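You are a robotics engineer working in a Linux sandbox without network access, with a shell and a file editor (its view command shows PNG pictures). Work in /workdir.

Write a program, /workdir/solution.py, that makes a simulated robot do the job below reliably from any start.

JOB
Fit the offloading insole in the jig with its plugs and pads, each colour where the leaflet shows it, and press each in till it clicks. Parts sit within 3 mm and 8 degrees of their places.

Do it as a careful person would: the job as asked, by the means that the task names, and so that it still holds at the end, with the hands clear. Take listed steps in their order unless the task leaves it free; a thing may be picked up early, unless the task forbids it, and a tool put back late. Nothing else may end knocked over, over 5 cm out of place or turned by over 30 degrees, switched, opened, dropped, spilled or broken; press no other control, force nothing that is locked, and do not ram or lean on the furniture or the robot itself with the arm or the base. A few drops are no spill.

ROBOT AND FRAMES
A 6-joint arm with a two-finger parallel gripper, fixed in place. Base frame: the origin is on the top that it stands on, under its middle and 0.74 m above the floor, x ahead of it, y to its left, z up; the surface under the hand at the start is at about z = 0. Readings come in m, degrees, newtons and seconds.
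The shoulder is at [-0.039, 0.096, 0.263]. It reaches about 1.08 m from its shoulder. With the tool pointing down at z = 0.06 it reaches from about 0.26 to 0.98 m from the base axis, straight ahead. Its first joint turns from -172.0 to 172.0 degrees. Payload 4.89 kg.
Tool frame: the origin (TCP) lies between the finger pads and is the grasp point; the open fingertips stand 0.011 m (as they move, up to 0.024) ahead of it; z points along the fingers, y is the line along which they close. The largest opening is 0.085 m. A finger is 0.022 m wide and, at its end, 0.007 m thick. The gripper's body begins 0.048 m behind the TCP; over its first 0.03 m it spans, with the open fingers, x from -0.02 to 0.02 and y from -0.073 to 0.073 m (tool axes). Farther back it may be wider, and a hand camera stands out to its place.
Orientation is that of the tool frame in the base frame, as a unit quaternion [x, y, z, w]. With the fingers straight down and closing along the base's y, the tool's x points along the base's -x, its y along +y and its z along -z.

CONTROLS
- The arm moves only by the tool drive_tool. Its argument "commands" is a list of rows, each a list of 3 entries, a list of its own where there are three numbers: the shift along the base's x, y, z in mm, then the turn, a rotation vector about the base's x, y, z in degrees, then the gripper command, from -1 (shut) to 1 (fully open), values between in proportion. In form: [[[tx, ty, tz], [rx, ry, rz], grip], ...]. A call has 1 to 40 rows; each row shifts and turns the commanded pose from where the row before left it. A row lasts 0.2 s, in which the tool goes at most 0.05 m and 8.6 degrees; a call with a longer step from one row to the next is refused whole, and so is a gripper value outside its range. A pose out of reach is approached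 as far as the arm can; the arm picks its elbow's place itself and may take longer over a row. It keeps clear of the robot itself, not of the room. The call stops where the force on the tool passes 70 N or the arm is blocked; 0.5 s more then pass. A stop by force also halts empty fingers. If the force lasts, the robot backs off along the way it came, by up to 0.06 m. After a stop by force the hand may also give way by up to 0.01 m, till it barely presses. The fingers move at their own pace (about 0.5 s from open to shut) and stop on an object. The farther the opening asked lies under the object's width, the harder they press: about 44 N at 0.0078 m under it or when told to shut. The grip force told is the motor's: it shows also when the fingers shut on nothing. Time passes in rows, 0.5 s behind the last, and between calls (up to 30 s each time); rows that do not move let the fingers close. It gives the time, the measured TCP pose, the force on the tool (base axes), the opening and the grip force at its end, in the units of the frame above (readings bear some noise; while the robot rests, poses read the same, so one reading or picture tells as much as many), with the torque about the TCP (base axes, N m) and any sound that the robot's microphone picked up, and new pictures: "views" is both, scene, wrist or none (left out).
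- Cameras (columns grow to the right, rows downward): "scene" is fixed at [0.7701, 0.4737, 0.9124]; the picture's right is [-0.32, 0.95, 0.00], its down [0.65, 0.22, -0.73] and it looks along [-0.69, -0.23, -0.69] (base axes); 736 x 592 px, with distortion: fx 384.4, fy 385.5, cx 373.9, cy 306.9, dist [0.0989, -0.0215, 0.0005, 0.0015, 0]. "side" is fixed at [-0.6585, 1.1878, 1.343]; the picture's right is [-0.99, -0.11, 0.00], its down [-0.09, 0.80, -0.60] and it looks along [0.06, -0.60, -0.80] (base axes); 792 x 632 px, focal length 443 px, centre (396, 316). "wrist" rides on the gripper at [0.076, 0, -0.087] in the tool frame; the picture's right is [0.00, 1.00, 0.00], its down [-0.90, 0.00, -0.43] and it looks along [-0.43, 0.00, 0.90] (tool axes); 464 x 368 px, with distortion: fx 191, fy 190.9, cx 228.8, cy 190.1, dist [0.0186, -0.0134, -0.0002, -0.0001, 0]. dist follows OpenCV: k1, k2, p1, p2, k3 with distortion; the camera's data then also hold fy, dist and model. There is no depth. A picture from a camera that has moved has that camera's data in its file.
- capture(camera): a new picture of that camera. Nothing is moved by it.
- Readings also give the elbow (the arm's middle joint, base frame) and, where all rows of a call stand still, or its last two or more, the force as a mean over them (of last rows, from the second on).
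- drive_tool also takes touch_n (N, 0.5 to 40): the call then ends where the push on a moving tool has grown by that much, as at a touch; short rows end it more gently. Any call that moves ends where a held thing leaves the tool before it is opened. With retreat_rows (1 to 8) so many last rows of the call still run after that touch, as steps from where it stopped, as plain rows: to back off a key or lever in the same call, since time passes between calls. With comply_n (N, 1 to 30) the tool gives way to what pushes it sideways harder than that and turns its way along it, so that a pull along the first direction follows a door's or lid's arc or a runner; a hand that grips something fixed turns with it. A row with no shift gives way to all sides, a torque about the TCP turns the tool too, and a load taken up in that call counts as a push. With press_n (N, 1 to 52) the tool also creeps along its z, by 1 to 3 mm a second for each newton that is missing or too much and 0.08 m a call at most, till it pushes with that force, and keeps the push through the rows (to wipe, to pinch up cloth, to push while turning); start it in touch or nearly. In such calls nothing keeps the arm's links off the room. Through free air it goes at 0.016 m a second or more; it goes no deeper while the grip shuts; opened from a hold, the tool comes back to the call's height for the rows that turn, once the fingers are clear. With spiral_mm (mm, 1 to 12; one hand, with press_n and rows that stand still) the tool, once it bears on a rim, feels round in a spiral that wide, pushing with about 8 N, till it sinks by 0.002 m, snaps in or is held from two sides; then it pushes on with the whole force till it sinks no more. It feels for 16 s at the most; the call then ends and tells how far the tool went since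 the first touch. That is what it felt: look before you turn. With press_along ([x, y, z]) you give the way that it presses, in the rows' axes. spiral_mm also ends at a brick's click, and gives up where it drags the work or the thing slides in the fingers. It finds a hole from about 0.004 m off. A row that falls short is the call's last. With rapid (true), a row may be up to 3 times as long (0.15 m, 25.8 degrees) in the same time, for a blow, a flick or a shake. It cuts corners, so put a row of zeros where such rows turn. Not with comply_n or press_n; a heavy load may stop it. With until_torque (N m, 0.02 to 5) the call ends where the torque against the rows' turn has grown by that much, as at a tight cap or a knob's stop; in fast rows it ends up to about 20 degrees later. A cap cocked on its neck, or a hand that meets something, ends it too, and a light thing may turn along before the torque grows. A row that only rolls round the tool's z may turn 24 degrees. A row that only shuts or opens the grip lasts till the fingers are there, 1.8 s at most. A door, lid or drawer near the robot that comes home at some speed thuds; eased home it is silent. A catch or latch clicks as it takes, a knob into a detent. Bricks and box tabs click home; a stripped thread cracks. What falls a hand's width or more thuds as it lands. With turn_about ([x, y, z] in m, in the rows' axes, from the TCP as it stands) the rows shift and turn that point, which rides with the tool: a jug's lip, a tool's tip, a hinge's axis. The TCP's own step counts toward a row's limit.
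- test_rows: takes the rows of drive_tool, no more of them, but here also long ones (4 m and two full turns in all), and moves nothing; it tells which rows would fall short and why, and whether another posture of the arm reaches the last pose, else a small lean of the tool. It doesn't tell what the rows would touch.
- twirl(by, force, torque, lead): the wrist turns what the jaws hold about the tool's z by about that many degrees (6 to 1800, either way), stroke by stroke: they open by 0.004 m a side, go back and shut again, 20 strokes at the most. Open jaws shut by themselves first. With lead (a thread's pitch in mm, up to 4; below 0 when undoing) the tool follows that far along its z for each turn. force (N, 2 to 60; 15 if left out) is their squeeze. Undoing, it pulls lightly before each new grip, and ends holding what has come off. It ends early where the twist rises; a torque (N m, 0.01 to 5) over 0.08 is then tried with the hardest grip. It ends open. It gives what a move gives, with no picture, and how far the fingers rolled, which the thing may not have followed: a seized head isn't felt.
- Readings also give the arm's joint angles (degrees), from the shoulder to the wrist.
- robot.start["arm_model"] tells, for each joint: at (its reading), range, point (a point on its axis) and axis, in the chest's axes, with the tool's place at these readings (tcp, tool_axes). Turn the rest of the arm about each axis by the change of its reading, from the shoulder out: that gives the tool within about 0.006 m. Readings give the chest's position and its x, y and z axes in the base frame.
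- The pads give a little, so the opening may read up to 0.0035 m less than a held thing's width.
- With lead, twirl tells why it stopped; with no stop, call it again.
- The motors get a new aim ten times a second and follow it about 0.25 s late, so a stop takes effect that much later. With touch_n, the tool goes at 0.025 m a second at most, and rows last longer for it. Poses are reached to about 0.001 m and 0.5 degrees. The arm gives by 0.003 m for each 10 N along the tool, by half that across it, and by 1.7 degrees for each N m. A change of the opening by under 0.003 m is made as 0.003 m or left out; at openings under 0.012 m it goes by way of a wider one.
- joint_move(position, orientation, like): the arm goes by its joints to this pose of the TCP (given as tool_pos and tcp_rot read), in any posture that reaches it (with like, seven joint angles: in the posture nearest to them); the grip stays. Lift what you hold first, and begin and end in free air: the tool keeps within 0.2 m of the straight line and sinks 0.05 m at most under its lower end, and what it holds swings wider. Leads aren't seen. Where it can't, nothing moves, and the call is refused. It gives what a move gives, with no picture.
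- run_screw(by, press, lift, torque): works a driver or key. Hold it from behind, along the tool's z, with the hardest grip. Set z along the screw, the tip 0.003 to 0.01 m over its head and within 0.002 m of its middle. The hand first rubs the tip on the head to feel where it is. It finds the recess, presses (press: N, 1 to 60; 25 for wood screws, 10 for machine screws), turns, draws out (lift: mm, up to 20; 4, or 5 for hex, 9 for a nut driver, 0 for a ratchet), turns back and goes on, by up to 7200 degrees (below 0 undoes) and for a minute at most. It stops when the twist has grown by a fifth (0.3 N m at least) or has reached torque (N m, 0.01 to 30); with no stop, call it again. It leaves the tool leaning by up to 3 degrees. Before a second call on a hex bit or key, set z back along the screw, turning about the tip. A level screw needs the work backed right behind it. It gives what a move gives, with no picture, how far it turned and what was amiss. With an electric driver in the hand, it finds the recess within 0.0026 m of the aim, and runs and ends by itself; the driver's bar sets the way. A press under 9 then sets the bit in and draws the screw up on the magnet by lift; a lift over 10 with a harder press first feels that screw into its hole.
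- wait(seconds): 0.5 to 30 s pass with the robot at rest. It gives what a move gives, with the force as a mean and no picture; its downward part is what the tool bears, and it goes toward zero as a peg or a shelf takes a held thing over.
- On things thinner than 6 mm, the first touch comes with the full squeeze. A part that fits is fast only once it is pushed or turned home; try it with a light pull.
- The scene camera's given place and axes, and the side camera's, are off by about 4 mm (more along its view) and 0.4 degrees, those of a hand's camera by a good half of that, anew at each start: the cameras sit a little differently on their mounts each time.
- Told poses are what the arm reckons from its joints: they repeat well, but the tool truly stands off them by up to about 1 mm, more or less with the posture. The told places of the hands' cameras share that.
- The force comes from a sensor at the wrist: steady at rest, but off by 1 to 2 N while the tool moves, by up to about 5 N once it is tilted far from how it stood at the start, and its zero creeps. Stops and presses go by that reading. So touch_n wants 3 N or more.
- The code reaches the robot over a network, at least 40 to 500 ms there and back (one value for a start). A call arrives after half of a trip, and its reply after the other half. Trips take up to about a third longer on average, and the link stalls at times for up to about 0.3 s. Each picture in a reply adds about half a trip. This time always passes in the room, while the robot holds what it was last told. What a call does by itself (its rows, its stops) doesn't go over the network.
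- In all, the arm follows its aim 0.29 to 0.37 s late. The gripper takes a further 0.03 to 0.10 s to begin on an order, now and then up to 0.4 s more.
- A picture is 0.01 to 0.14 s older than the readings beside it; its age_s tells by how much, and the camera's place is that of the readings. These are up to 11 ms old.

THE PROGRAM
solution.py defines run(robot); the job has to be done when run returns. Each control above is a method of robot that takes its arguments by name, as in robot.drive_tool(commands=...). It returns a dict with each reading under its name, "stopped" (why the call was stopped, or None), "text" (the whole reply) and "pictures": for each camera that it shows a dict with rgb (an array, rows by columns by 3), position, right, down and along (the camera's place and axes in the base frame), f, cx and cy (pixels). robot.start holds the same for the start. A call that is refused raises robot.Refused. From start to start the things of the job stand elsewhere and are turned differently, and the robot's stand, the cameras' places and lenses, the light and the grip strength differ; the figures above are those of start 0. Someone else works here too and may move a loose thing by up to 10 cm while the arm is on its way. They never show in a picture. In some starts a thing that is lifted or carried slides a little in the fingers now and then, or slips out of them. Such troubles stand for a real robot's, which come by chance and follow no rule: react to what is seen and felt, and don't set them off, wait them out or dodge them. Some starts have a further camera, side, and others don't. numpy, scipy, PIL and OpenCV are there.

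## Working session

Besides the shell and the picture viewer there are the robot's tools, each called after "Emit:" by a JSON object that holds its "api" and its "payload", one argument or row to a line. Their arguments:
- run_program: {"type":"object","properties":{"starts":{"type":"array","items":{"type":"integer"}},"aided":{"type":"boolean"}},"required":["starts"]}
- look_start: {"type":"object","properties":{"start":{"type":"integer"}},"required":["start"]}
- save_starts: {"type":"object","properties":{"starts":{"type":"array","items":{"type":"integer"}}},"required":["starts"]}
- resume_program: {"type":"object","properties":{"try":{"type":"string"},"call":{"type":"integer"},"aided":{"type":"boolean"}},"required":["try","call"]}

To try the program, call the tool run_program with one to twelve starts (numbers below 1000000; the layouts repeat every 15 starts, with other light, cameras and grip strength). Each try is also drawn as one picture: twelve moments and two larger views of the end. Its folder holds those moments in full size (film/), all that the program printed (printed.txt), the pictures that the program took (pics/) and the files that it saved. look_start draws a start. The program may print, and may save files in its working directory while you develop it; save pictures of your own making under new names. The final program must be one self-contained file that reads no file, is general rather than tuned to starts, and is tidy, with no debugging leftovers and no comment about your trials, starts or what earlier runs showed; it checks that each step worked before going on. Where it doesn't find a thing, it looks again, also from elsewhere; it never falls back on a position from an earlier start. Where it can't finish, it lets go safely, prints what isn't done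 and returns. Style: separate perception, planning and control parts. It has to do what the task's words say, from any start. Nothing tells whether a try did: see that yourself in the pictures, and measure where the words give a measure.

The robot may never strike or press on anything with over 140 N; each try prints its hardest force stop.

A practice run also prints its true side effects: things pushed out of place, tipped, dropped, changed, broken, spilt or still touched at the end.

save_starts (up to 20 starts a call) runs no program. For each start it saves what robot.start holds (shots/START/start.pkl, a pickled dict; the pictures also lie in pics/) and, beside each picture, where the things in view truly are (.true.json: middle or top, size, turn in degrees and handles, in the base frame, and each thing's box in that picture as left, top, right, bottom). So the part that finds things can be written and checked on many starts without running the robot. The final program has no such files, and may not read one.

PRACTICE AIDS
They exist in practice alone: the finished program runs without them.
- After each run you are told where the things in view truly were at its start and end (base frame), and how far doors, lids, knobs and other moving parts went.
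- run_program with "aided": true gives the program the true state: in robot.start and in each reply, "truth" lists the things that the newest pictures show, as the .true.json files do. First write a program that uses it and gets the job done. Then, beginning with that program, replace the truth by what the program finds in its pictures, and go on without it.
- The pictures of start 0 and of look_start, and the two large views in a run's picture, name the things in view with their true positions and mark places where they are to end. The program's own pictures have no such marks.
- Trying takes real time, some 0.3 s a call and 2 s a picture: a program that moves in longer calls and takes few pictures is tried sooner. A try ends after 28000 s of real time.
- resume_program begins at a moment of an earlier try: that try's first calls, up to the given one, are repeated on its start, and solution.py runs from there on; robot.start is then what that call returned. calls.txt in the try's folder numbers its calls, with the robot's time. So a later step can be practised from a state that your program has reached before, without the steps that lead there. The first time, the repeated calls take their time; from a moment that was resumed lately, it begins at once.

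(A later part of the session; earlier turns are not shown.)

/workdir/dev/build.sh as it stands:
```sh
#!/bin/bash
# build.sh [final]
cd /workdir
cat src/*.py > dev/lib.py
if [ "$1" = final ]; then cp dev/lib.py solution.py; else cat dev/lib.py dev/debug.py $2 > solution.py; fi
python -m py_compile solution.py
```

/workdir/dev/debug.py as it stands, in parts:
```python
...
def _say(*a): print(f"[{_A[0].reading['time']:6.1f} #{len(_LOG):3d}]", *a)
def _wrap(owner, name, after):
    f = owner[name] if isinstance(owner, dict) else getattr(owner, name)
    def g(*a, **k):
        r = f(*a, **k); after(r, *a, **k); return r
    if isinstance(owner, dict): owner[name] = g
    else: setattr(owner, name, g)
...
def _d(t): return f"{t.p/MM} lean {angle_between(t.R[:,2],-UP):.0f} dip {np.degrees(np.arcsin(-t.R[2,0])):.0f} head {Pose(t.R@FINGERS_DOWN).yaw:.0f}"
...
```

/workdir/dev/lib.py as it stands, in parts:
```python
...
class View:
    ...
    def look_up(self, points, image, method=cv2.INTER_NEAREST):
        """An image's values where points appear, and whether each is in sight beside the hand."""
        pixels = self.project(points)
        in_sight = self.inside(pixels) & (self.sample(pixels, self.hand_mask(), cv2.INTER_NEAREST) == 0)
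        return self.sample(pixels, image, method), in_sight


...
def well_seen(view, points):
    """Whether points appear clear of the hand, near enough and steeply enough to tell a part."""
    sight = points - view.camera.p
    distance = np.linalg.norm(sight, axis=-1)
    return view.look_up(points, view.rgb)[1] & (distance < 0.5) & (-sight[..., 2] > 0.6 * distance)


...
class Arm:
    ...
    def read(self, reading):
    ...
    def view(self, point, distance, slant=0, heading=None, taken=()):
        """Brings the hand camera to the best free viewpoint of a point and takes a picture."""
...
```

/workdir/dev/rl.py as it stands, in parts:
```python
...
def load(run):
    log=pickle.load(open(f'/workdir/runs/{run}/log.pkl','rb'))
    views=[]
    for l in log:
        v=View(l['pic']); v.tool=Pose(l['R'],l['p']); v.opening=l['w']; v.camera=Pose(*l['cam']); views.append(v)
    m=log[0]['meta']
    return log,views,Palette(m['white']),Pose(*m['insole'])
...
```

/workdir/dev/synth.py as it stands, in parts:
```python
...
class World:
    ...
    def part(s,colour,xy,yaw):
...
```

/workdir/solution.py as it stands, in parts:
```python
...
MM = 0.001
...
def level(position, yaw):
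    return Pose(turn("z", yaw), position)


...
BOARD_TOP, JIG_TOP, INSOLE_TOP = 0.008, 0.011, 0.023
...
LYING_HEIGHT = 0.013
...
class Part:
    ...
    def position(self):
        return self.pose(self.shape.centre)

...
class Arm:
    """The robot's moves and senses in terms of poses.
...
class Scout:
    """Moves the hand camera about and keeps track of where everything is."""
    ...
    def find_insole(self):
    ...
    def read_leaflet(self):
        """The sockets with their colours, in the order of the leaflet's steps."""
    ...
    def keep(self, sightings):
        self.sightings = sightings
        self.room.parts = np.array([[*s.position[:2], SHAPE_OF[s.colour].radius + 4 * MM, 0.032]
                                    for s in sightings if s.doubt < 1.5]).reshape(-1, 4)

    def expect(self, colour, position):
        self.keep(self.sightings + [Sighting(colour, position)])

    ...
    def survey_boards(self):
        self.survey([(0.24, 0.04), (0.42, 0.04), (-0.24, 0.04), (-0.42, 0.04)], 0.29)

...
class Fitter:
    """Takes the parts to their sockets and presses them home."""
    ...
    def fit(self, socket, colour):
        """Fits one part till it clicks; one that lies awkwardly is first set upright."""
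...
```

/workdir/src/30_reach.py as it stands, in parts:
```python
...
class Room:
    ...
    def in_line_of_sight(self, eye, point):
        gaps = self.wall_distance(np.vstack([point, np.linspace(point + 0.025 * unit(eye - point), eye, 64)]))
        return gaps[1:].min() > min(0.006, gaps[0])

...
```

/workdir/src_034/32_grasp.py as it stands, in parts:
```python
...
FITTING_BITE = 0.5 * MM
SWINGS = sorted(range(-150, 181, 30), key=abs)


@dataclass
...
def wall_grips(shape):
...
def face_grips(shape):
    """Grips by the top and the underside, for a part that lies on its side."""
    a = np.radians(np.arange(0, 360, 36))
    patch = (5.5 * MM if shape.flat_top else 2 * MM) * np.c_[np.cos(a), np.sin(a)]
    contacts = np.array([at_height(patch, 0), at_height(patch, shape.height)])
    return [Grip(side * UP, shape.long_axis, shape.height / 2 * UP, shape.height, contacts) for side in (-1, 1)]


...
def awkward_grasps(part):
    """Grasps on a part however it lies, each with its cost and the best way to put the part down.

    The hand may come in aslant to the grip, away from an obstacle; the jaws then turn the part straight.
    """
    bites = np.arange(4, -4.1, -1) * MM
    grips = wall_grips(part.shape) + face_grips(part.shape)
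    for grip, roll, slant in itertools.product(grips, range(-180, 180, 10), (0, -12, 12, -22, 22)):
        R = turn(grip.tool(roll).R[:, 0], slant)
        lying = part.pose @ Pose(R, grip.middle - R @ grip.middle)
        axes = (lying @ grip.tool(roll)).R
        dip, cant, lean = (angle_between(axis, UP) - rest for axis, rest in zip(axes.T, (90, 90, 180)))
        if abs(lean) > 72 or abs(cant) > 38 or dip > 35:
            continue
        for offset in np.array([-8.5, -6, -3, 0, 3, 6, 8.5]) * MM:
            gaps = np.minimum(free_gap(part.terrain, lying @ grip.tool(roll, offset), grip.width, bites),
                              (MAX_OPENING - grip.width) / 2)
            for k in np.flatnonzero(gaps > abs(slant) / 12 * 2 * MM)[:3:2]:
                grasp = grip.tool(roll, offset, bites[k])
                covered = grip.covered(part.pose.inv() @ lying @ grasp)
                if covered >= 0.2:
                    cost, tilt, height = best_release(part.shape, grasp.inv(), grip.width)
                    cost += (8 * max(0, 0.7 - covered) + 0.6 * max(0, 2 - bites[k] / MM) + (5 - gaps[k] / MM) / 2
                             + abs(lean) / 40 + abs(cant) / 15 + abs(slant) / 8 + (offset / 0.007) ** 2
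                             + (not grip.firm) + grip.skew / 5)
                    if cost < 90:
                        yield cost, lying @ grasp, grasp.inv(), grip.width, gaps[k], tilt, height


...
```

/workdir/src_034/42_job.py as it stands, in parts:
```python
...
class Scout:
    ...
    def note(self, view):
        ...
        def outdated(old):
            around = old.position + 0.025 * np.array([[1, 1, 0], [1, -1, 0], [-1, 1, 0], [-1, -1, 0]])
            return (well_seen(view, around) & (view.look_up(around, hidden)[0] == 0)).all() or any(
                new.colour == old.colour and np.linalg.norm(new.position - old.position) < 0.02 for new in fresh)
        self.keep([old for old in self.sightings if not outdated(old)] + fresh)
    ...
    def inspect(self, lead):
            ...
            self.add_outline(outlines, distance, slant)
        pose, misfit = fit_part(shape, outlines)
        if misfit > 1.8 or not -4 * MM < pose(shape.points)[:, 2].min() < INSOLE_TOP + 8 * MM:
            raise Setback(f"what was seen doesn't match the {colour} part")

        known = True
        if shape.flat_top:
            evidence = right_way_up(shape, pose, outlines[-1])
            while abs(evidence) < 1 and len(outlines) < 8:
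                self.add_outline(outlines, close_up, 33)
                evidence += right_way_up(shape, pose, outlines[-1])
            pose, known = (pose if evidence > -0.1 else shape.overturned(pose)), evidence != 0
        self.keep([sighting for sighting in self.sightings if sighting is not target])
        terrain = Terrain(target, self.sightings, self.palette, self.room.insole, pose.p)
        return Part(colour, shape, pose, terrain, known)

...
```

```bash
cd /workdir && python3 - <<'E'
p='src/32_grasp.py'; s=open(p).read()
s=s.replace("""    grips = wall_grips(part.shape) + face_grips(part.shape)
    for grip, roll, slant in itertools.product(grips, range(-180, 180, 10), (0, -12, 12, -22, 22)):
""","""    grips = wall_grips(part.shape) + face_grips(part.shape)
    rolls = [*range(-180, 180, 10), *LOW_LEANS]
    for grip, roll, slant in itertools.product(grips, rolls, (0, -12, 12, -22, 22)):
""")
s=s.replace("""SWINGS = sorted(range(-150, 181, 30), key=abs)
""","""SWINGS = sorted(range(-150, 181, 30), key=abs)
LOW_LEANS = (-67, -64, 64, 67)
""")
open(p,'w').write(s)
p='src/42_job.py'; s=open(p).read()
s=s.replace("""            return (well_seen(view, around) & (view.look_up(around, hidden)[0] == 0)).all() or any(
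                new.colour""","""            in_view = (well_seen(view, around) & (view.look_up(around, hidden)[0] == 0)).all()
            return (in_view and self.room.in_line_of_sight(view.camera.p, old.position)) or any(
                new.colour""")
s=s.replace("while abs(evidence) < 1 and len(outlines) < 8:","while abs(evidence) < 1 and len(outlines) < (8 if evidence else 6):")
open(p,'w').write(s)
E
dev/build.sh final; cd dev; python3 t39.py 7 "[(.109,-.158),(.12,-.14),(.1,-.18),(.1,-.14),(.07,-.17),(.11,-.1)]"
```

```text
(0.109, -0.158) 624
  cost 11.4 lean 67 dir 167 False [ 129. -163.   29.] [-6. -0. 25.] clear 3.0 lim 24 wall 3.0(ball [ 0.   -0.04 -0.07  0.03]) ground 4.2(ball 7)
  cost 10.2 lean 68 dir -180 False [ 126. -157.   30.] [-9. -0. 22.] clear 2.9 lim 20 wall 2.9(ball [ 0.   -0.03 -0.04  0.02]) ground 3.6(ball 8)
  cost 12.9 lean 65 dir -180 False [ 126. -157.   31.] [-9. -0. 23.] clear -0.4 lim 18 wall -0.4(ball [ 0.   -0.03 -0.04  0.02]) ground 9.8(ball 8)
  cost 6.3 lean 67 dir 167 False [ 125. -162.   30.] [-9. -0. 22.] clear -0.8 lim 24 wall -0.8(ball [ 0.   -0.04 -0.07  0.03]) ground 5.3(ball 7)
(0.12, -0.14) 626
  cost 6.3 lean 67 dir 167 False [ 136. -144.   30.] [-9. -0. 22.] clear 5.3 lim 24 wall 5.8(ball [ 0.   -0.03 -0.04  0.02]) ground 5.3(ball 7)
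  cost 8.0 lean 64 dir 167 False [ 138. -144.   29.] [-6.  0. 24.] clear 5.1 lim 22 wall 5.1(ball [ 0.   -0.03 -0.04  0.02]) ground 10.0(ball 7)
  cost 6.3 lean 67 dir 167 False [ 134. -143.   29.] [-8. -0. 20.] clear 4.5 lim 24 wall 6.0(ball [ 0.   -0.03 -0.04  0.02]) ground 4.5(ball 7)
  cost 11.6 lean 65 dir -180 False [ 137. -139.   31.] [-9. -0. 23.] clear 4.4 lim 18 wall 4.4(ball [ 0.   -0.03 -0.04  0.02]) ground 9.8(ball 8)
(0.1, -0.18) 624
  cost 5.3 lean 67 dir 77 False [  96. -196.   30.] [-8. -0. 22.] clear 4.6 lim 35 wall 4.6(ball [ 0.   -0.04 -0.07  0.03]) ground 5.3(ball 7)
  cost 10.4 lean 67 dir 77 False [  95. -200.   29.] [-6.  0. 25.] clear 4.2 lim 36 wall 6.5(ball [ 0.   -0.03 -0.04  0.02]) ground 4.2(ball 7)
  cost 11.4 lean 67 dir 107 False [ 106. -200.   29.] [-6. -0. 25.] clear 4.2 lim 37 wall 5.9(ball [ 0.    0.03 -0.04  0.02]) ground 4.2(ball 7)
  cost 11.4 lean 67 dir 167 False [ 120. -185.   29.] [-6. -0. 25.] clear 4.2 lim 25 wall 5.9(ball [ 0.   -0.04 -0.07  0.03]) ground 4.2(ball 7)
(0.1, -0.14) 626
  cost 9.0 lean 68 dir -180 False [ 117. -139.   30.] [-9. -0. 22.] clear -0.5 lim 17 wall -0.5(ball [ 0.   -0.04 -0.07  0.03]) ground 3.6(ball 8)
  cost 12.3 lean 70 dir 180 False [ 119. -139.   29.] [-9.  0. 23.] clear -2.0 lim 19 wall 4.1(ball [ 0.   -0.04 -0.07  0.03]) ground -2.0(ball 8)
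  cost 11.8 lean 70 dir 167 False [ 121. -145.   28.] [-6.  0. 25.] clear -2.1 lim 24 wall -0.2(ball [ 0.   -0.04 -0.07  0.03]) ground -2.1(ball 7)
  cost 7.5 lean 70 dir -176 False [ 118. -139.   29.] [-9.  0. 22.] clear -2.3 lim 18 wall 0.7(ball [ 0.    0.04 -0.07  0.03]) ground -2.3(ball 7)
(0.07, -0.17) 624
  cost 9.2 lean 68 dir 90 False [  71. -187.   30.] [-8. -0. 22.] clear 2.4 lim 35 wall 2.4(ball [ 0.   -0.03 -0.04  0.02]) ground 3.6(ball 8)
  cost 10.2 lean 68 dir 94 False [  70. -187.   30.] [-9. -0. 22.] clear 1.2 lim 35 wall 1.2(ball [ 0.    0.04 -0.07  0.03]) ground 3.6(ball 7)
  cost 10.4 lean 67 dir 77 False [  65. -190.   29.] [-6.  0. 25.] clear -0.7 lim 35 wall -0.4(ball [ 0.   -0.04 -0.07  0.03]) ground 4.2(ball 7)
  cost 5.7 lean 70 dir 77 False [  66. -187.   29.] [-8.  0. 22.] clear -0.7 lim 36 wall 0.0(ball [ 0.   -0.04 -0.07  0.03]) ground -0.7(ball 7)
(0.11, -0.1) 386
  cost 8.3 lean 64 dir -163 False [128. -95.  21.] [-6.  0. 24.] clear 0.4 lim 10 wall 0.4(ball [ 0.    0.04 -0.07  0.03]) ground 2.0(ball 7)
  cost 6.2 lean 64 dir -163 False [125. -95.  23.] [-9.  0. 22.] clear -2.5 lim 10 wall -2.5(ball [ 0.    0.04 -0.07  0.03]) ground 3.4(ball 7)
  cost 6.6 lean 67 dir -163 False [126. -95.  22.] [-8.  0. 22.] clear -2.7 lim 12 wall 1.9(ball [ 0.    0.04 -0.07  0.03]) ground -2.7(ball 7)
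  cost 6.2 lean 64 dir -163 False [123. -96.  22.] [-9.  0. 20.] clear -3.0 lim 10 wall -3.0(ball [ 0.    0.04 -0.07  0.03]) ground 2.5(ball 7)
```

```bash
cd /workdir && sed -n 262,316p runs/034_start127/calls.txt | cut -c1-110; ls dev/*.py | tr '\n' ' '; cat dev/debug.py | head -70
```

```text
262 481.9 s test_rows
263 483.9 s drive_tool
264 484.3 s capture
265 484.9 s test_rows
266 487.1 s drive_tool
267 487.5 s capture
268 488.1 s test_rows
269 490.3 s drive_tool
270 490.6 s capture
271 491.4 s test_rows
272 493.1 s drive_tool
273 498.6 s joint_move
274 499.4 s test_rows
275 502.8 s drive_tool
276 503.1 s capture
277 504.3 s test_rows
278 510.3 s drive_tool
279 510.7 s capture
280 511.9 s test_rows
281 516.9 s drive_tool
282 517.3 s capture
283 519.5 s test_rows
284 522.1 s drive_tool
285 522.4 s capture
286 523.5 s test_rows
287 527.1 s drive_tool
288 527.5 s capture
289 528.8 s test_rows
290 533.8 s drive_tool
291 534.2 s capture
292 535.7 s test_rows
293 540.7 s drive_tool
294 541.1 s capture
295 542.8 s test_rows
296 544.0 s drive_tool
297 544.4 s capture
298 546.1 s test_rows
299 547.3 s drive_tool
300 547.7 s capture
301 549.5 s test_rows
302 550.7 s drive_tool
303 551.0 s capture
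304 552.8 s test_rows
305 554.0 s drive_tool
306 554.4 s capture
307 558.6 s test_rows
308 566.2 s drive_tool
309 571.4 s joint_move
310 571.8 s test_rows
311 577.6 s drive_tool
312 580.0 s drive_tool
313 581.2 s drive_tool
314 582.6 s drive_tool
315 583.2 s test_rows
316 589.2 s drive_tool
dev/base.py dev/cam.py dev/colstat.py dev/crops.py dev/debug.py dev/e1.py dev/e2.py dev/e3.py dev/fing.py dev/fit_edge.py dev/fit_hex.py dev/fit_insole.py dev/fit_parts.py dev/held.py dev/kin.py dev/kin2.py dev/lab.py dev/labtest.py dev/lib.py dev/lib0.py dev/lib1.py dev/mock.py dev/mont.py dev/prof.py dev/rep.py dev/rl.py dev/setedge.py dev/show.py dev/synth.py dev/t1.py dev/t10.py dev/t11.py dev/t12.py dev/t13.py dev/t14.py dev/t15.py dev/t16.py dev/t17.py dev/t18.py dev/t19.py dev/t2.py dev/t20.py dev/t21.py dev/t3.py dev/t30.py dev/t31.py dev/t32.py dev/t33.py dev/t34.py dev/t35.py dev/t36.py dev/t37.py dev/t38.py dev/t39.py dev/t4.py dev/t5.py dev/t9.py dev/t_hand.py dev/t_kin.py dev/t_leaf.py dev/t_parts.py dev/t_post.py dev/t_search.py dev/vary.py dev/x_snap.py dev/x_stand.py dev/x_under.py dev/zoom.py 

# ---- development tracing -----------------------------------------------------------
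import pickle as _pickle, time as _time, traceback as _tb, sys as _sys
np.set_printoptions(precision=2, suppress=True, linewidth=200)
_LOG = []; _A = []
def _say(*a): print(f"[{_A[0].reading['time']:6.1f} #{len(_LOG):3d}]", *a)
def _wrap(owner, name, after):
    f = owner[name] if isinstance(owner, dict) else getattr(owner, name)
    def g(*a, **k):
        r = f(*a, **k); after(r, *a, **k); return r
    if isinstance(owner, dict): owner[name] = g
    else: setattr(owner, name, g)
G = globals()
_init = Arm.__init__
def _i(self, robot): _A.append(self); _init(self, robot)
Arm.__init__ = _i
_look = Arm.look
def _l(self):
    r = self.robot.capture(camera="wrist"); pic = r["pictures"]["wrist"]; v = self.hand_view(pic)
    _LOG.append(dict(tag=_sys._getframe(2 if _sys._getframe(1).f_code.co_name == 'view' else 1).f_code.co_name, pic=pic, p=v.tool.p, R=v.tool.R, w=v.opening, cam=(v.camera.R, v.camera.p), q=self.reading['joint angles'], truth=r.get('truth')))
    return v
Arm.look = _l
_META = {}
def _cal(r, *a): _say('calibrate', (_A[0].mount @ r[0]).step_from(_A[0].mount), r[1].p / MM, round(r[1].yaw, 2)); _META['insole'] = (r[1].R, r[1].p)
_wrap(G, 'calibrate', _cal)
_wrap(G, 'insole_colour', lambda r, *a: (_say('white', r), _META.update(white=r)))
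_wrap(G, 'search_insole', lambda r, *a: _say('search', round(r[0], 2), r[1].p, round(r[1].yaw)))
_wrap(G, 'locate_leaflet', lambda r, *a: _say('leaflet', r and (r.p / MM, round(r.yaw, 1))))
_wrap(G, 'read_colours', lambda r, *a: _say('colours', r and list(r.values())[:6]))
_wrap(Scout, 'survey_boards', lambda r, s: _say('sightings', ' '.join(f"{x.colour}({x.position[0]:.3f},{x.position[1]:.3f})d{x.doubt:.1f}" for x in s.sightings), 'spots', len(s.spots), 'heaps', len(s.room.heaps)))
_wrap(G, 'fit_part', lambda r, sh, o: _say('fit', o[0].blob.colour, r[0](sh.centre) / MM, 'yaw %.1f tilt %.1f misfit %.2f low %.1f' % (r[0].yaw, r[0].tilt, r[1], r[0](sh.points)[:, 2].min() / MM)))
_wrap(G, 'right_way_up', lambda r, sh, p, o: _say('  way up %.2f at %.3f' % (r, np.linalg.norm(o.view.camera.p - p(sh.centre)))))
def _d(t): return f"{t.p/MM} lean {angle_between(t.R[:,2],-UP):.0f} dip {np.degrees(np.arcsin(-t.R[2,0])):.0f} head {Pose(t.R@FINGERS_DOWN).yaw:.0f}"
_wrap(G, 'plan_fitting', lambda r, *a: r or _say('  no direct plan'))
_wrap(G, 'plan_moving', lambda r, part, *a: _say('  move', r and f"{_d(r.pick)} -> {_d(r.drop)} w {r.width/MM:.1f} open {r.stance.opening/MM:.1f} flipped {r.stance.flipped} hold {r.hold(part.shape.centre)/MM} result tilt {(r.drop@r.hold).tilt:.0f}"))
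_wrap(G, 'fit_held', lambda r, v, sh, h, *a: (_say('  held', r and r.step_from(h)), _LOG[-1].update(hold=(h.R, h.p))))
_wrap(G, 'fit_insole', lambda r, v, g, *a, **k: _sys._getframe(2).f_code.co_name in ('aim', 'relocate_insole') and _say('  insole', r[0].pose.step_from(_A[0].room.insole), 'share %.2f' % r[1]))
def _aim(r, s, *a): _META['mouth'] = r; None
_wrap(Fitter, 'aim', _aim)
_wrap(Arm, 'drive', lambda r, s, *a, **k: _sys._getframe(2).f_code.co_name == 'enter' and _say('  entry', len(a[0]), s.tool.step_from(_META['mouth'])[[0,1,2,5]], s.reading['force'], s.reading['ft_torque']))
_wrap(Room, 'explore', lambda r, s, a, b, c: _say('  explore', r and len(r), a, b))
_wrap(Arm, 'accepts', lambda r, s, p: r or _say('  refused', _d(p[-1])))
_wrap(Arm, 'feel', lambda r, s, *a, **k: r and _say('  feel in', _sys._getframe(2).f_code.co_name, 'short %.1f' % (r / MM), s.reading['force']))
_wrap(Arm, 'grip', lambda r, s, w: _sys._getframe(2).f_code.co_name == 'take' and _say('  grip asked %.1f reads %.1f force %.0f' % (w / MM, s.opening / MM, s.reading['finger_force'])))
def _rd(r, s, reading):
    h = [l for l in reading['text'].splitlines() if l.startswith('heard')]
    st = s.halted
    if h: _say('  ', h, reading['force'], 'z %.1f' % (reading['tool_pos'][2] / MM))
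    if st and 'as much as was asked' not in st and 'sank and' not in st: _say('  STOP', st[:150], reading['tool_pos'], reading['joint angles'])
_wrap(Arm, 'read', _rd)
_wrap(Scout, 'lacking', lambda r, *a: _say('lacking', [s.name for s in r]))
_sp = Arm.set_posture
def _s(self, f):
    if f != self.flipped: _say('flip to', f)
    _sp(self, f)
Arm.set_posture = _s
_run = run
def run(robot):
    t = _time.process_time()
    try: _run(robot)
    except Exception: print(_tb.format_exc())
    _say('end; cpu %.0f' % (_time.process_time() - t))
    _META.pop('mouth', None)
    for l in _LOG: l['meta'] = _META
    _pickle.dump(_LOG, open('log.pkl', 'wb'))
```

```bash
cd /workdir && ls runs/037_start127 && tail -40 runs/037_start127/solution.py 2>/dev/null
```

```text
calls.txt
film
film.png
printed.txt
solution.py
import numpy as np
from scipy.spatial.transform import Rotation
np.set_printoptions(precision=3, suppress=True)
def run(robot):
    g = 2 * 0.0228 / 0.085 - 1
    def go(rows, **k):
        return robot.drive_tool(commands=[[list(map(float, x[:3])), list(map(float, x[3:])) or [0, 0, 0], g] for x in rows], **k)
    def to(r, p, R):
        d = np.r_[(np.array(p) - r["tool_pos"]) * 1e3, (Rotation.from_matrix(R) * Rotation.from_quat(r["tcp_rot"]).inv()).as_rotvec(degrees=True)]
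        n = int(max(np.linalg.norm(d[:3]) / 20, np.linalg.norm(d[3:]) / 6)) + 1
        return go([d / n] * n)
    r = go([(0, 0, 6), (40, 0, 5), (40, 0, 20), (20, 0, 20)])
    for lean, roll in ((66, 0), (70, 0), (75, 0), (80, 0), (85, 0), (75, 15), (75, -15), (80, 30), (80, -30), (80, 50), (70, 90), (80, 90)):
        R = Rotation.from_euler("y", 180 + lean, degrees=True).as_matrix() @ Rotation.from_euler("z", roll, degrees=True).as_matrix()
        r = to(r, [0.27, -0.04, 0.085], R)
        r = go([(0, 0, -2)] * 35, touch_n=3.5)
        a = go([(0, 0, 3)])
        go([(0, 0, -1)] * 8, touch_n=3)
        z0 = go([(0, 0, 0)])["tool_pos"][2]
        b = go([(0, 0, -1)] * 3)
        F, T = np.subtract(b["force"], a["force"]), np.subtract(b["ft_torque"], a["ft_torque"])
        h = -z0
        c = np.array([(h * F[0] - T[1]) / F[2], (T[0] + h * F[1]) / F[2], h])
        Rm = Rotation.from_quat(a["tcp_rot"]).as_matrix()
        print(lean, roll, "down", -Rm[2], "support %.4f" % z0, "F", F, "contact", c @ Rm)
        r = to(b, [0.27, -0.04, 0.085], R)
```

```bash
cd /workdir && cat > dev/x_127.py <<'E'


_wrap(G, 'plan_pushing', lambda r, part, *a: _say('  push', r and f"{_d(r.pick)} by {(r.drop.p-r.pick.p)/MM} flipped {r.stance.flipped}"))
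_wrap(Scout, 'note', lambda r, s, v: _say('  note', _d(v.tool), ' '.join(f"{x.colour}({x.position[0]:.3f},{x.position[1]:.3f})d{x.doubt:.1f}" for x in r)))
def _explore(robot):
    g = 2 * 0.0228 / 0.085 - 1
    robot.drive_tool(commands=[[list(map(float, x)), [0, 0, 0], g] for x in [(0, 0, 6), (40, 0, 5), (40, 0, 20), (20, 0, 20), (0, 0, 40)]])
    r = robot.capture(camera='wrist')
    print('arm_model' in robot.start, list(r))
    r.setdefault('arm_model', robot.start.get('arm_model') or _MODEL); r.setdefault('chest position', [0, 0, 0.263])
    robot.start = r
    arm = Arm(robot); scout = Scout(arm); fitter = Fitter(arm, scout)
    scout.rough_insoles = lambda: [(1, level([0.43, -0.221, INSOLE_TOP], 180))]
    scout.find_insole(); steps = scout.read_leaflet(); scout.filled = [s for s, _ in steps[:3]]; scout.survey_boards()
    scout.keep([s for s in scout.sightings if s.colour != 'yellow' or s.doubt > 1.5]); scout.expect('yellow', np.array([0.155, -0.183, LYING_HEIGHT]))
    try: fitter.fit(*steps[3]); _say('clicked')
    except (Setback, Unfinished) as e: _say(e)
Fitter.ATTEMPTS = 7
_run = _explore
E
python3 - <<'E'
import pickle
s=pickle.load(open('/workdir/shots/7/start.pkl','rb'))
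import json,numpy as np
open('/workdir/dev/x_127.py','a').write('_MODEL = '+json.dumps({k:np.asarray(v).tolist() for k,v in s['arm_model'].items()})+'\n')
E
dev/build.sh dev dev/x_127.py; python3 -c "import solution"
```

```text
Traceback (most recent call last):
  File "<string>", line 1, in <module>
    import solution
  File "/workdir/solution.py", line 2291, in <module>
    _MODEL = {"at": [-68.12, -5.68, 0.0, 115.54, 109.82, 90.0, -68.11], "range": [[-170.0, 170.0], [-95.0, 112.0], [0.0, 0.0], [2.0, 164.0], [-66.0, 273.0], [-170.0, 170.0], [-175.0, 175.0]], "point": [[0.06, 0.0, 0.0], [0.1881, 0.0514, 0.0], [0.1881, 0.0514, 0.0], [0.0508, 0.0417, 0.4229], [0.1882, -0.3005, 0.2898], [0.306, -0.2532, 0.2898], [0.3433, -0.3459, 0.1897]], "axis": [[0.0, 0.0, 1.0], [0.928, 0.3726, 0.0], [0.0, 0.0, 0.0], [0.928, 0.3726, 0.0], [-0.928, -0.3726, 0.0], [-0.3726, 0.928, 0.0008], [-0.0002, 0.0007, -1.0]], "slides": [false, false, false, false, false, false, false], "tcp": [0.3432, -0.3458, 0.0476], "tool_axes": [[-1.0, 0.0002, 0.0002], [0.0002, 1.0, 0.0007], [-0.0002, 0.0007, -1.0]]}
                                                                                                                                                                                                                                                                                                                                                                                                                                                                                                                                                                   ^^^^^
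NameError: name 'false' is not defined. Did you mean: 'False'?
```

Emit:
{"api": "resume_program", "payload": {
  "try": "034_start127",
  "call": 312
}}

```text
start 127: the program crashed; ended at 580 s after 0 calls; force stops 0; side effects: io right is still touched; picture: runs/038_start127/film.png
truly, at the start (base frame, m): heel plug middle [0.869, -0.403, 0.011], turned 32.0 degrees; arch pad middle [0.789, -0.404, 0.014], turned -41.0 degrees; side wedge middle [0.16, -0.369, 0.014], turned -7.0 degrees; forefoot dome middle [0.071, -0.35, 0.015], turned 115.0 degrees; toe bar middle [0.822, -0.217, 0.014], turned -88.0 degrees; soft plug middle [-0.015, -0.313, 0.013], turned -144.0 degrees; medium plug middle [0.621, -0.368, 0.013], turned -163.0 degrees; firm plug middle [0.145, -0.265, 0.013], turned -114.0 degrees; firm plug middle [0.672, -0.19, 0.013], turned -165.0 degrees; medium plug middle [0.155, -0.183, 0.013], turned 160.0 degrees; soft plug middle [0.879, -0.227, 0.013], turned 59.0 degrees; insole leaflet middle [0.41, -0.521, 0.133], turned -177.0 degrees; offloading insole middle [0.43, -0.221, 0.017], turned 180.0 degrees; insole jig middle [0.43, -0.225, 0.01], turned -180.0 degrees; insole right board middle [0.115, -0.258, 0.004], turned -180.0 degrees
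truly, at the end (base frame, m): heel plug middle [0.869, -0.403, 0.011], turned 32.0 degrees; arch pad middle [0.789, -0.404, 0.014], turned -41.0 degrees; side wedge middle [0.16, -0.369, 0.014], turned -7.0 degrees; forefoot dome middle [0.071, -0.35, 0.015], turned 115.0 degrees; toe bar middle [0.822, -0.217, 0.014], turned -88.0 degrees; soft plug middle [0.314, -0.247, 0.019], turned -121.0 degrees; medium plug middle [0.364, -0.239, 0.019], turned 179.0 degrees; firm plug middle [0.145, -0.265, 0.013], turned -114.0 degrees; firm plug middle [0.672, -0.19, 0.013], turned -165.0 degrees; medium plug middle [0.109, -0.158, 0.013], turned 158.0 degrees; soft plug middle [0.367, -0.257, 0.019], turned 61.0 degrees; insole right board middle [0.115, -0.258, 0.004], turned -180.0 degrees; offloading insole middle [0.43, -0.221, 0.017], turned 180.0 degrees; insole jig middle [0.43, -0.225, 0.01], turned -180.0 degrees; insole leaflet middle [0.41, -0.521, 0.133], turned -177.0 degrees
Traceback (most recent call last):
  File "solution.py", line 2291, in <module>
    _MODEL = {"at": [-68.12, -5.68, 0.0, 115.54, 109.82, 90.0, -68.11], "range": [[-170.0, 170.0], [-95.0, 112.0], [0.0, 0.0], [2.0, 164.0], [-66.0, 273.0], [-170.0, 170.0], [-175.0, 175.0]], "point": [[0.06, 0.0, 0.0], [0.1881, 0.0514, 0.0], [0.1881, 0.0514, 0.0], [0.0508, 0.0417, 0.4229], [0.1882, -0.3005, 0.2898], [0.306, -0.2532, 0.2898], [0.3433, -0.3459, 0.1897]], "axis": [[0.0, 0.0, 1.0], [0.928, 0.3726, 0.0], [0.0, 0.0, 0.0], [0.928, 0.3726, 0.0], [-0.928, -0.3726, 0.0], [-0.3726, 0.928, 0.0008], [-0.0002, 0.0007, -1.0]], "slides": [false, false, false, false, false, false, false], "tcp": [0.3432, -0.3458, 0.0476], "tool_axes": [[-1.0, 0.0002, 0.0002], [0.0002, 1.0, 0.0007], [-0.0002, 0.0007, -1.0]]}
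                                                                                                                                                                                                                                                                                                                                                                                                                                                                                                                                                                   ^^^^^
NameError: name 'false' is not defined. Did you mean: 'False'?
```

```bash
cd /workdir && sed -i 's/false/False/g' dev/x_127.py && dev/build.sh dev dev/x_127.py && python3 -c "import solution"
```

```text
(no output)
```

Emit:
{"api": "resume_program", "payload": {
  "try": "034_start127",
  "call": 312
}}

```text
start 127: the program crashed; ended at 583 s after 2 calls; force stops 0; side effects: none; picture: runs/039_start127/film.png
truly, at the start (base frame, m): heel plug middle [0.869, -0.403, 0.011], turned 32.0 degrees; arch pad middle [0.789, -0.404, 0.014], turned -41.0 degrees; side wedge middle [0.16, -0.369, 0.014], turned -7.0 degrees; forefoot dome middle [0.071, -0.35, 0.015], turned 115.0 degrees; toe bar middle [0.822, -0.217, 0.014], turned -88.0 degrees; soft plug middle [-0.015, -0.313, 0.013], turned -144.0 degrees; medium plug middle [0.621, -0.368, 0.013], turned -163.0 degrees; firm plug middle [0.145, -0.265, 0.013], turned -114.0 degrees; firm plug middle [0.672, -0.19, 0.013], turned -165.0 degrees; medium plug middle [0.155, -0.183, 0.013], turned 160.0 degrees; soft plug middle [0.879, -0.227, 0.013], turned 59.0 degrees; insole leaflet middle [0.41, -0.521, 0.133], turned -177.0 degrees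; offloading insole middle [0.43, -0.221, 0.017], turned 180.0 degrees; insole jig middle [0.43, -0.225, 0.01], turned -180.0 degrees; insole right board middle [0.115, -0.258, 0.004], turned -180.0 degrees
truly, at the end (base frame, m): heel plug middle [0.869, -0.403, 0.011], turned 32.0 degrees; arch pad middle [0.789, -0.404, 0.014], turned -41.0 degrees; side wedge middle [0.16, -0.369, 0.014], turned -7.0 degrees; forefoot dome middle [0.071, -0.35, 0.015], turned 115.0 degrees; toe bar middle [0.822, -0.217, 0.014], turned -88.0 degrees; soft plug middle [0.314, -0.247, 0.019], turned -121.0 degrees; medium plug middle [0.364, -0.239, 0.019], turned 179.0 degrees; firm plug middle [0.145, -0.265, 0.013], turned -114.0 degrees; firm plug middle [0.672, -0.19, 0.013], turned -165.0 degrees; medium plug middle [0.109, -0.158, 0.013], turned 158.0 degrees; soft plug middle [0.367, -0.257, 0.019], turned 61.0 degrees; insole right board middle [0.115, -0.258, 0.004], turned -180.0 degrees; offloading insole middle [0.43, -0.221, 0.017], turned 180.0 degrees; insole jig middle [0.43, -0.225, 0.01], turned -180.0 degrees; insole leaflet middle [0.41, -0.521, 0.133], turned -177.0 degrees
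True ['stopped', 'text', 'taken', 'pictures']
Traceback (most recent call last):
  File "solution.py", line 2266, in run
    try: _run(robot)
         ~~~~^^^^^^^
  File "solution.py", line 2283, in _explore
    arm = Arm(robot); scout = Scout(arm); fitter = Fitter(arm, scout)
  File "solution.py", line 2221, in _i
    def _i(self, robot): _A.append(self); _init(self, robot)
                                          ~~~~~^^^^^^^^^^^^^
  File "solution.py", line 1521, in __init__
    self.read(robot.start)
    ~~~~~~~~~^^^^^^^^^^^^^
  File "solution.py", line 2216, in g
    r = f(*a, **k); after(r, *a, **k); return r
  File "solution.py", line 1527, in read
    self.tool = Pose(Rotation.from_quat(reading["tcp_rot"]).as_matrix(), reading["tool_pos"])
                                        ~~~~~~~^^^^^^^^^^^
KeyError: 'tcp_rot'

Traceback (most recent call last):
  File "solution.py", line 2268, in run
    _say('end; cpu %.0f' % (_time.process_time() - t))
    ~~~~^^^^^^^^^^^^^^^^^^^^^^^^^^^^^^^^^^^^^^^^^^^^^^
  File "solution.py", line 2212, in _say
    def _say(*a): print(f"[{_A[0].reading['time']:6.1f} #{len(_LOG):3d}]", *a)
                            ~~~~~~~~~~~~~^^^^^^^^
KeyError: 'time'
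```

```bash
cd /workdir && python3 - <<'E'
p='dev/x_127.py'; s=open(p).read()
s=s.replace("    robot.drive_tool(commands","    d = robot.drive_tool(commands").replace("    robot.start = r\n","    robot.start = {**robot.start, **d, 'pictures': r['pictures']}\n")
open(p,'w').write(s)
E
dev/build.sh dev dev/x_127.py && python3 -c "import solution"
```

```text
(no output)
```

Emit:
{"api": "resume_program", "payload": {
  "try": "034_start127",
  "call": 312
}}

```text
start 127: the program ran to its end; ended at 1756 s after 512 calls; force stops 0; side effects: none; picture: runs/040_start127/film.png
truly, at the start (base frame, m): heel plug middle [0.869, -0.403, 0.011], turned 32.0 degrees; arch pad middle [0.789, -0.404, 0.014], turned -41.0 degrees; side wedge middle [0.16, -0.369, 0.014], turned -7.0 degrees; forefoot dome middle [0.071, -0.35, 0.015], turned 115.0 degrees; toe bar middle [0.822, -0.217, 0.014], turned -88.0 degrees; soft plug middle [-0.015, -0.313, 0.013], turned -144.0 degrees; medium plug middle [0.621, -0.368, 0.013], turned -163.0 degrees; firm plug middle [0.145, -0.265, 0.013], turned -114.0 degrees; firm plug middle [0.672, -0.19, 0.013], turned -165.0 degrees; medium plug middle [0.155, -0.183, 0.013], turned 160.0 degrees; soft plug middle [0.879, -0.227, 0.013], turned 59.0 degrees; insole leaflet middle [0.41, -0.521, 0.133], turned -177.0 degrees; offloading insole middle [0.43, -0.221, 0.017], turned 180.0 degrees; insole jig middle [0.43, -0.225, 0.01], turned -180.0 degrees; insole right board middle [0.115, -0.258, 0.004], turned -180.0 degrees
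truly, at the end (base frame, m): heel plug middle [0.869, -0.403, 0.011], turned 32.0 degrees; arch pad middle [0.789, -0.404, 0.014], turned -41.0 degrees; side wedge middle [0.16, -0.369, 0.014], turned -7.0 degrees; forefoot dome middle [0.071, -0.35, 0.015], turned 115.0 degrees; toe bar middle [0.822, -0.217, 0.014], turned -88.0 degrees; soft plug middle [0.314, -0.247, 0.019], turned -121.0 degrees; medium plug middle [0.364, -0.239, 0.019], turned 179.0 degrees; firm plug middle [0.145, -0.265, 0.013], turned -114.0 degrees; firm plug middle [0.672, -0.19, 0.013], turned -165.0 degrees; medium plug middle [0.109, -0.158, 0.013], turned 158.0 degrees; soft plug middle [0.367, -0.257, 0.019], turned 61.0 degrees; insole right board middle [0.115, -0.258, 0.004], turned -180.0 degrees; offloading insole middle [0.43, -0.221, 0.017], turned 180.0 degrees; insole jig middle [0.43, -0.225, 0.01], turned -180.0 degrees; insole leaflet middle [0.41, -0.521, 0.133], turned -177.0 degrees
None [  0.28  -0.19   0.18 239.66 -38.84  22.73] [ 0.22 -0.35  0.26 89.66 45.   -0.27]
[1596.9 #133]   explore None [  0.28  -0.19   0.18 239.66 -38.84  22.73] [ -0.1   -0.44   0.26 119.66  39.1   22.27]
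[1596.9 #133] flip to False
[1641.4 #134]   note [  -7.01 -345.72  180.2 ] lean 45 dip 45 head 149 
[1650.4 #135]   note [ 255.04 -250.71  227.57] lean 0 dip -0 head -0 yellow(0.359,-0.166)d2.8 blue(0.144,-0.265)d0.3 purple(0.155,-0.371)d0.0
[1653.6 #136]   note [  35.16 -249.    228.48] lean 0 dip -0 head -0 yellow(0.285,-0.237)d2.0 blue(0.145,-0.266)d0.8 purple(0.152,-0.371)d0.4 teal(0.070,-0.350)d0.2
[1658.1 #137]   note [ 484.74 -251.81  229.37] lean 0 dip -0 head -0 yellow(0.399,-0.277)d2.8
[1661.3 #138]   note [ 714.43 -252.76  229.46] lean 0 dip -0 head -0 blue(0.672,-0.189)d0.5 pink(0.861,-0.406)d0.6 green(0.788,-0.404)d0.2
[1664.3 #139]   note [ 879.14 -254.21  236.55] lean 15 dip 15 head -0 pink(0.867,-0.403)d0.0 green(0.787,-0.402)d0.0 orange(0.821,-0.216)d0.1
[1669.3 #140]   note [ 868.57 -425.68  142.52] lean 15 dip 15 head -90 pink(0.869,-0.402)d0.0 green(0.788,-0.402)d0.1
[1672.1 #141]   note [ 758.23 -451.85  159.66] lean 0 dip 0 head -90 pink(0.868,-0.402)d0.0 green(0.789,-0.403)d0.0
[1675.3 #142]   note [ 539.01 -450.73  159.73] lean 0 dip 0 head -90 green(0.787,-0.404)d0.3
[1678.5 #143]   note [ 318.51 -449.63  160.22] lean 0 dip 0 head -90 purple(0.155,-0.369)d0.1
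[1681.6 #144]   note [  98.63 -448.13  160.22] lean 0 dip 0 head -90 purple(0.158,-0.370)d0.0 teal(0.070,-0.347)d0.1
[1685.4 #145]   note [ -51.6  -508.59  151.19] lean 30 dip -30 head -60 blue(0.146,-0.265)d0.4 purple(0.159,-0.371)d0.2 teal(0.072,-0.349)d0.2
[1693.1 #146]   note [950.26 -23.6  159.5 ] lean 0 dip 0 head 119 orange(0.821,-0.217)d0.1
[1696.3 #147]   note [760.19 -14.23 159.49] lean 0 dip -0 head 90 
[1699.5 #148]   note [540.74 -13.23 159.39] lean 0 dip -0 head 90 
[1702.6 #149]   note [320.67 -11.71 159.31] lean 0 dip -0 head 90 yellow(0.109,-0.157)d0.1
[1702.6 #149] flip to True
[1716.5 #150]   note [190.98 -86.93 133.29] lean 30 dip 30 head 130 yellow(0.107,-0.158)d0.5
[1740.5 #153] fit yellow [ 108.16 -158.06   13.09] yaw -74.5 tilt 0.0 misfit 0.75 low 7.6
[1740.5 #153]   way up 0.00 at 0.251
[1747.3 #154]   way up 0.00 at 0.250
[1755.7 #155]   way up 0.00 at 0.251
[1755.7 #155]   move None
[1755.7 #155]   push None
fifth ball: there is no room to grip the yellow part; trying again
[1755.7 #155] the yellow part could not be fitted
[1755.7 #155] end; cpu 622
```

```bash
cd /workdir && cut -c1-210 runs/040_start127/printed.txt | head -90
```

```text
True ['stopped', 'text', 'taken', 'pictures']
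[ 585.9 #  1] search 0.7 [ 0.43 -0.22  0.02] 180
[ 608.9 #  5] calibrate [-2.34  0.12  2.73 -0.04 -0.11 -0.01] [ 430.35 -221.36   23.06] 179.66
[ 608.9 #  5] white [247.26 229.78 208.1 ]
[ 614.8 #  6] leaflet (array([ 406.22, -421.96,    0.  ]), np.float64(-177.2))
[ 614.8 #  6] colours ['red', 'red', 'yellow', 'blue', 'blue', 'yellow']
[ 620.1 #  7]   note [ 134.89 -260.39  229.25] lean 0 dip 0 head 180 blue(0.144,-0.264)d0.5 purple(0.160,-0.371)d0.0 teal(0.070,-0.348)d0.3
[ 622.9 #  8]   note [   9.43 -259.92  236.78] lean 15 dip 15 head 180 teal(0.071,-0.349)d0.1
[ 628.1 #  9]   note [ 616.09 -263.15  229.66] lean 0 dip -0 head 180 blue(0.673,-0.189)d0.3 green(0.782,-0.400)d0.6
[ 631.1 # 10]   note [ 796.35 -263.91  230.21] lean 0 dip -0 head 180 pink(0.869,-0.403)d0.0 green(0.790,-0.404)d0.0 orange(0.823,-0.217)d0.0
[ 631.1 # 10] sightings blue(0.144,-0.264)d0.5 purple(0.160,-0.371)d0.0 teal(0.071,-0.349)d0.1 blue(0.673,-0.189)d0.3 pink(0.869,-0.403)d0.0 green(0.790,-0.404)d0.0 orange(0.823,-0.217)d0.0 spots 27 heaps 68
[ 631.1 # 10] flip to True
[ 647.4 # 11]   note [ 209.51 -117.12   90.63] lean 15 dip -15 head 50 blue(0.144,-0.267)d0.1
fifth ball: the yellow part isn't where it was; trying again
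[ 650.1 # 12]   note [ 246.8  -130.17  208.56] lean 15 dip -15 head 30 yellow(0.439,-0.280)d2.9 blue(0.144,-0.266)d0.3 purple(0.157,-0.373)d0.0
[ 650.1 # 12]   explore None [ 0.25 -0.13  0.21 29.66 -7.42 13.03] [ 0.11 -0.4   0.3  89.66 45.   -0.27]
[ 650.1 # 12]   explore None [ 0.25 -0.13  0.21 29.66 -7.42 13.03] [  0.22  -0.44   0.26  59.66  38.84 -22.73]
[ 661.5 # 13]   note [ 280.2  -186.74  181.87] lean 45 dip 45 head -121 
[ 670.4 # 14]   note [ 246.41 -223.86  229.53] lean 0 dip 0 head 30 blue(0.144,-0.265)d0.3 purple(0.156,-0.371)d0.0
[ 670.4 # 14]   explore None [ 0.25 -0.22  0.23 29.66  0.    0.  ] [-0.   -0.4   0.3  89.66 45.   -0.27]
[ 670.4 # 14]   explore None [ 0.25 -0.22  0.23 29.66  0.    0.  ] [  0.1   -0.44   0.26  59.66  38.84 -22.73]
[ 670.4 # 14]   explore None [ 0.25 -0.22  0.23 29.66  0.    0.  ] [ 0.22 -0.35  0.26 89.66 45.   -0.27]
[ 670.4 # 14]   explore None [ 0.25 -0.22  0.23 29.66  0.    0.  ] [ -0.1   -0.44   0.26 119.66  39.1   22.27]
[ 670.4 # 14] flip to False
[ 695.4 # 15]   note [  -6.73 -345.87  179.69] lean 45 dip 45 head 150 
[ 695.4 # 15]   explore 3 [  -0.01   -0.35    0.18 -210.34   22.73   38.84] [ 0.03 -0.25  0.23 -0.34  0.    0.  ]
[ 704.6 # 16]   note [  33.56 -250.5   228.91] lean 0 dip 0 head 0 blue(0.145,-0.267)d0.8 purple(0.152,-0.371)d0.4 teal(0.070,-0.350)d0.3
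[ 709.2 # 17]   note [ 485.02 -251.36  228.78] lean 0 dip 0 head 0 yellow(0.434,-0.277)d2.5
[ 712.5 # 18]   note [ 714.72 -252.93  228.67] lean 0 dip 0 head 0 blue(0.672,-0.190)d0.4 pink(0.862,-0.406)d0.5 green(0.788,-0.404)d0.2 orange(0.829,-0.226)d1.3
[ 715.4 # 19]   note [ 878.87 -253.86  236.39] lean 15 dip 15 head -0 pink(0.867,-0.403)d0.0 green(0.787,-0.402)d0.0 orange(0.821,-0.216)d0.1 orange(1.040,-0.419)d1.7
[ 720.4 # 20]   note [ 868.67 -425.    141.72] lean 15 dip 15 head -90 pink(0.869,-0.401)d0.0 green(0.788,-0.402)d0.1
[ 723.0 # 21]   note [ 758.83 -452.2   159.4 ] lean 0 dip 0 head -90 pink(0.869,-0.403)d0.0 green(0.789,-0.403)d0.0
[ 726.1 # 22]   note [ 539.07 -450.55  159.24] lean 0 dip 0 head -90 green(0.788,-0.404)d0.3
[ 729.2 # 23]   note [ 318.75 -449.55  159.52] lean 0 dip 0 head -90 purple(0.155,-0.369)d0.1
[ 732.6 # 24]   note [  98.44 -448.35  159.53] lean 0 dip 0 head -90 purple(0.158,-0.370)d0.0 teal(0.070,-0.347)d0.1
[ 736.4 # 25]   note [ -51.93 -508.68  151.  ] lean 30 dip -30 head -60 blue(0.146,-0.265)d0.4 purple(0.159,-0.371)d0.1 teal(0.072,-0.349)d0.2
[ 744.0 # 26]   note [950.7  -24.3  159.47] lean 0 dip 0 head 120 orange(0.821,-0.217)d0.1
[ 747.0 # 27]   note [760.36 -14.25 160.05] lean 0 dip 0 head 90 
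[ 750.1 # 28]   note [540.69 -13.66 159.45] lean 0 dip 0 head 90 
[ 753.2 # 29]   note [320.6  -11.46 159.54] lean 0 dip -0 head 90 yellow(0.108,-0.157)d0.1
[ 753.2 # 29] flip to True
[ 766.0 # 30]   note [190.28 -85.5  133.35] lean 30 dip 30 head 130 yellow(0.108,-0.159)d0.6
[ 785.0 # 33] fit yellow [ 108.16 -158.15   13.1 ] yaw 40.9 tilt 0.0 misfit 0.77 low 7.6
[ 785.0 # 33]   way up 0.00 at 0.251
[ 789.8 # 34]   way up 0.00 at 0.250
[ 796.0 # 35]   way up 0.00 at 0.250
[ 796.0 # 35]   move None
[ 796.0 # 35]   push None
fifth ball: there is no room to grip the yellow part; trying again
[ 830.4 # 36]   note [ 272.77 -163.81  181.49] lean 45 dip 45 head -120 yellow(0.283,-0.225)d2.8
[ 830.4 # 36]   explore None [  0.27  -0.16   0.18 239.66 -38.84  22.73] [ 0.11 -0.4   0.3  89.66 45.   -0.27]
[ 830.4 # 36]   explore None [  0.27  -0.16   0.18 239.66 -38.84  22.73] [  0.22  -0.44   0.26  59.66  38.84 -22.73]
[ 836.7 # 37]   note [ 279.43 -187.19  181.49] lean 45 dip 45 head -120 
[ 836.7 # 37]   explore None [  0.28  -0.19   0.18 239.66 -38.82  22.73] [-0.   -0.4   0.3  89.66 45.   -0.27]
[ 836.7 # 37]   explore None [  0.28  -0.19   0.18 239.66 -38.82  22.73] [  0.1   -0.44   0.26  59.66  38.84 -22.73]
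[ 836.7 # 37]   explore None [  0.28  -0.19   0.18 239.66 -38.82  22.73] [ 0.22 -0.35  0.26 89.66 45.   -0.27]
[ 836.7 # 37]   explore None [  0.28  -0.19   0.18 239.66 -38.82  22.73] [ -0.1   -0.44   0.26 119.66  39.1   22.27]
[ 836.7 # 37] flip to False
[ 869.3 # 38]   note [  -7.07 -345.39  179.79] lean 45 dip 45 head 149 
[ 878.1 # 39]   note [ 254.77 -250.47  230.75] lean 0 dip 0 head -0 yellow(0.359,-0.166)d2.9 blue(0.144,-0.265)d0.4 purple(0.155,-0.370)d0.0
[ 881.2 # 40]   note [  35.38 -248.41  230.25] lean 0 dip 0 head -1 blue(0.145,-0.266)d0.8 purple(0.152,-0.370)d0.4 teal(0.070,-0.350)d0.3
[ 885.7 # 41]   note [ 485.08 -250.93  230.66] lean 0 dip 0 head -0 
[ 888.8 # 42]   note [ 714.63 -253.14  229.12] lean 0 dip 0 head -0 blue(0.672,-0.190)d0.3 blue(0.768,-0.581)d1.5 pink(0.861,-0.406)d0.6 green(0.788,-0.405)d0.3
[ 891.7 # 43]   note [ 879.16 -254.09  236.28] lean 15 dip 15 head -1 pink(0.867,-0.403)d0.0 green(0.787,-0.402)d0.0 orange(0.821,-0.216)d0.2 orange(1.041,-0.419)d1.8
[ 896.7 # 44]   note [ 868.58 -425.2   141.95] lean 15 dip 15 head -91 pink(0.869,-0.401)d0.0 green(0.788,-0.402)d0.1
[ 899.2 # 45]   note [ 758.31 -452.51  159.49] lean 0 dip 0 head -90 red(1.032,-0.464)d1.1 pink(0.868,-0.403)d0.0 green(0.789,-0.403)d0.0
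[ 902.4 # 46]   note [ 538.32 -451.07  159.74] lean 0 dip 0 head -90 green(0.787,-0.404)d0.3
[ 905.5 # 47]   note [ 319.96 -449.74  159.41] lean 0 dip 0 head -90 purple(0.156,-0.369)d0.1
[ 908.7 # 48]   note [  99.18 -448.45  159.83] lean 0 dip 0 head -90 purple(0.158,-0.370)d0.0 teal(0.070,-0.347)d0.1
[ 912.6 # 49]   note [ -51.63 -509.03  151.37] lean 30 dip -30 head -60 blue(0.146,-0.265)d0.4 purple(0.159,-0.371)d0.1 teal(0.071,-0.349)d0.2
[ 920.5 # 50]   note [950.07 -24.09 159.62] lean 0 dip 0 head 120 orange(0.821,-0.217)d0.1
[ 923.4 # 51]   note [760.73 -14.7  160.42] lean 0 dip 0 head 90 
[ 926.6 # 52]   note [541.06 -13.   159.72] lean 0 dip 0 head 90 
[ 929.8 # 53]   note [320.53 -12.5  160.01] lean 0 dip 0 head 90 yellow(0.108,-0.157)d0.2
[ 929.8 # 53] flip to True
[ 943.4 # 54]   note [190.29 -85.93 133.14] lean 30 dip 30 head 130 yellow(0.108,-0.159)d0.5
[ 963.6 # 57] fit yellow [ 108.05 -158.06   12.92] yaw -138.9 tilt 0.0 misfit 0.83 low 7.4
[ 963.6 # 57]   way up 0.00 at 0.250
[ 969.0 # 58]   way up 0.00 at 0.251
[ 975.7 # 59]   way up 0.00 at 0.251
[ 975.7 # 59]   move None
[ 975.7 # 59]   push None
fifth ball: there is no room to grip the yellow part; trying again
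[1009.9 # 60]   note [ 272.92 -164.14  181.69] lean 45 dip 45 head -120 
[1009.9 # 60]   explore None [  0.27  -0.16   0.18 239.66 -38.84  22.73] [ 0.11 -0.4   0.3  89.66 45.   -0.27]
[1009.9 # 60]   explore None [  0.27  -0.16   0.18 239.66 -38.84  22.73] [  0.22  -0.44   0.26  59.66  38.84 -22.73]
[1017.6 # 61]   note [ 280.17 -187.31  181.63] lean 45 dip 45 head -120 yellow(0.283,-0.222)d2.8 yellow(0.281,-0.248)d2.9
[1017.6 # 61]   explore None [  0.28  -0.19   0.18 239.66 -38.84  22.73] [-0.   -0.4   0.3  89.66 45.   -0.27]
[1017.6 # 61]   explore None [  0.28  -0.19   0.18 239.66 -38.84  22.73] [  0.1   -0.44   0.26  59.66  38.84 -22.73]
[1017.6 # 61]   explore None [  0.28  -0.19   0.18 239.66 -38.84  22.73] [ 0.22 -0.35  0.26 89.66 45.   -0.27]
```

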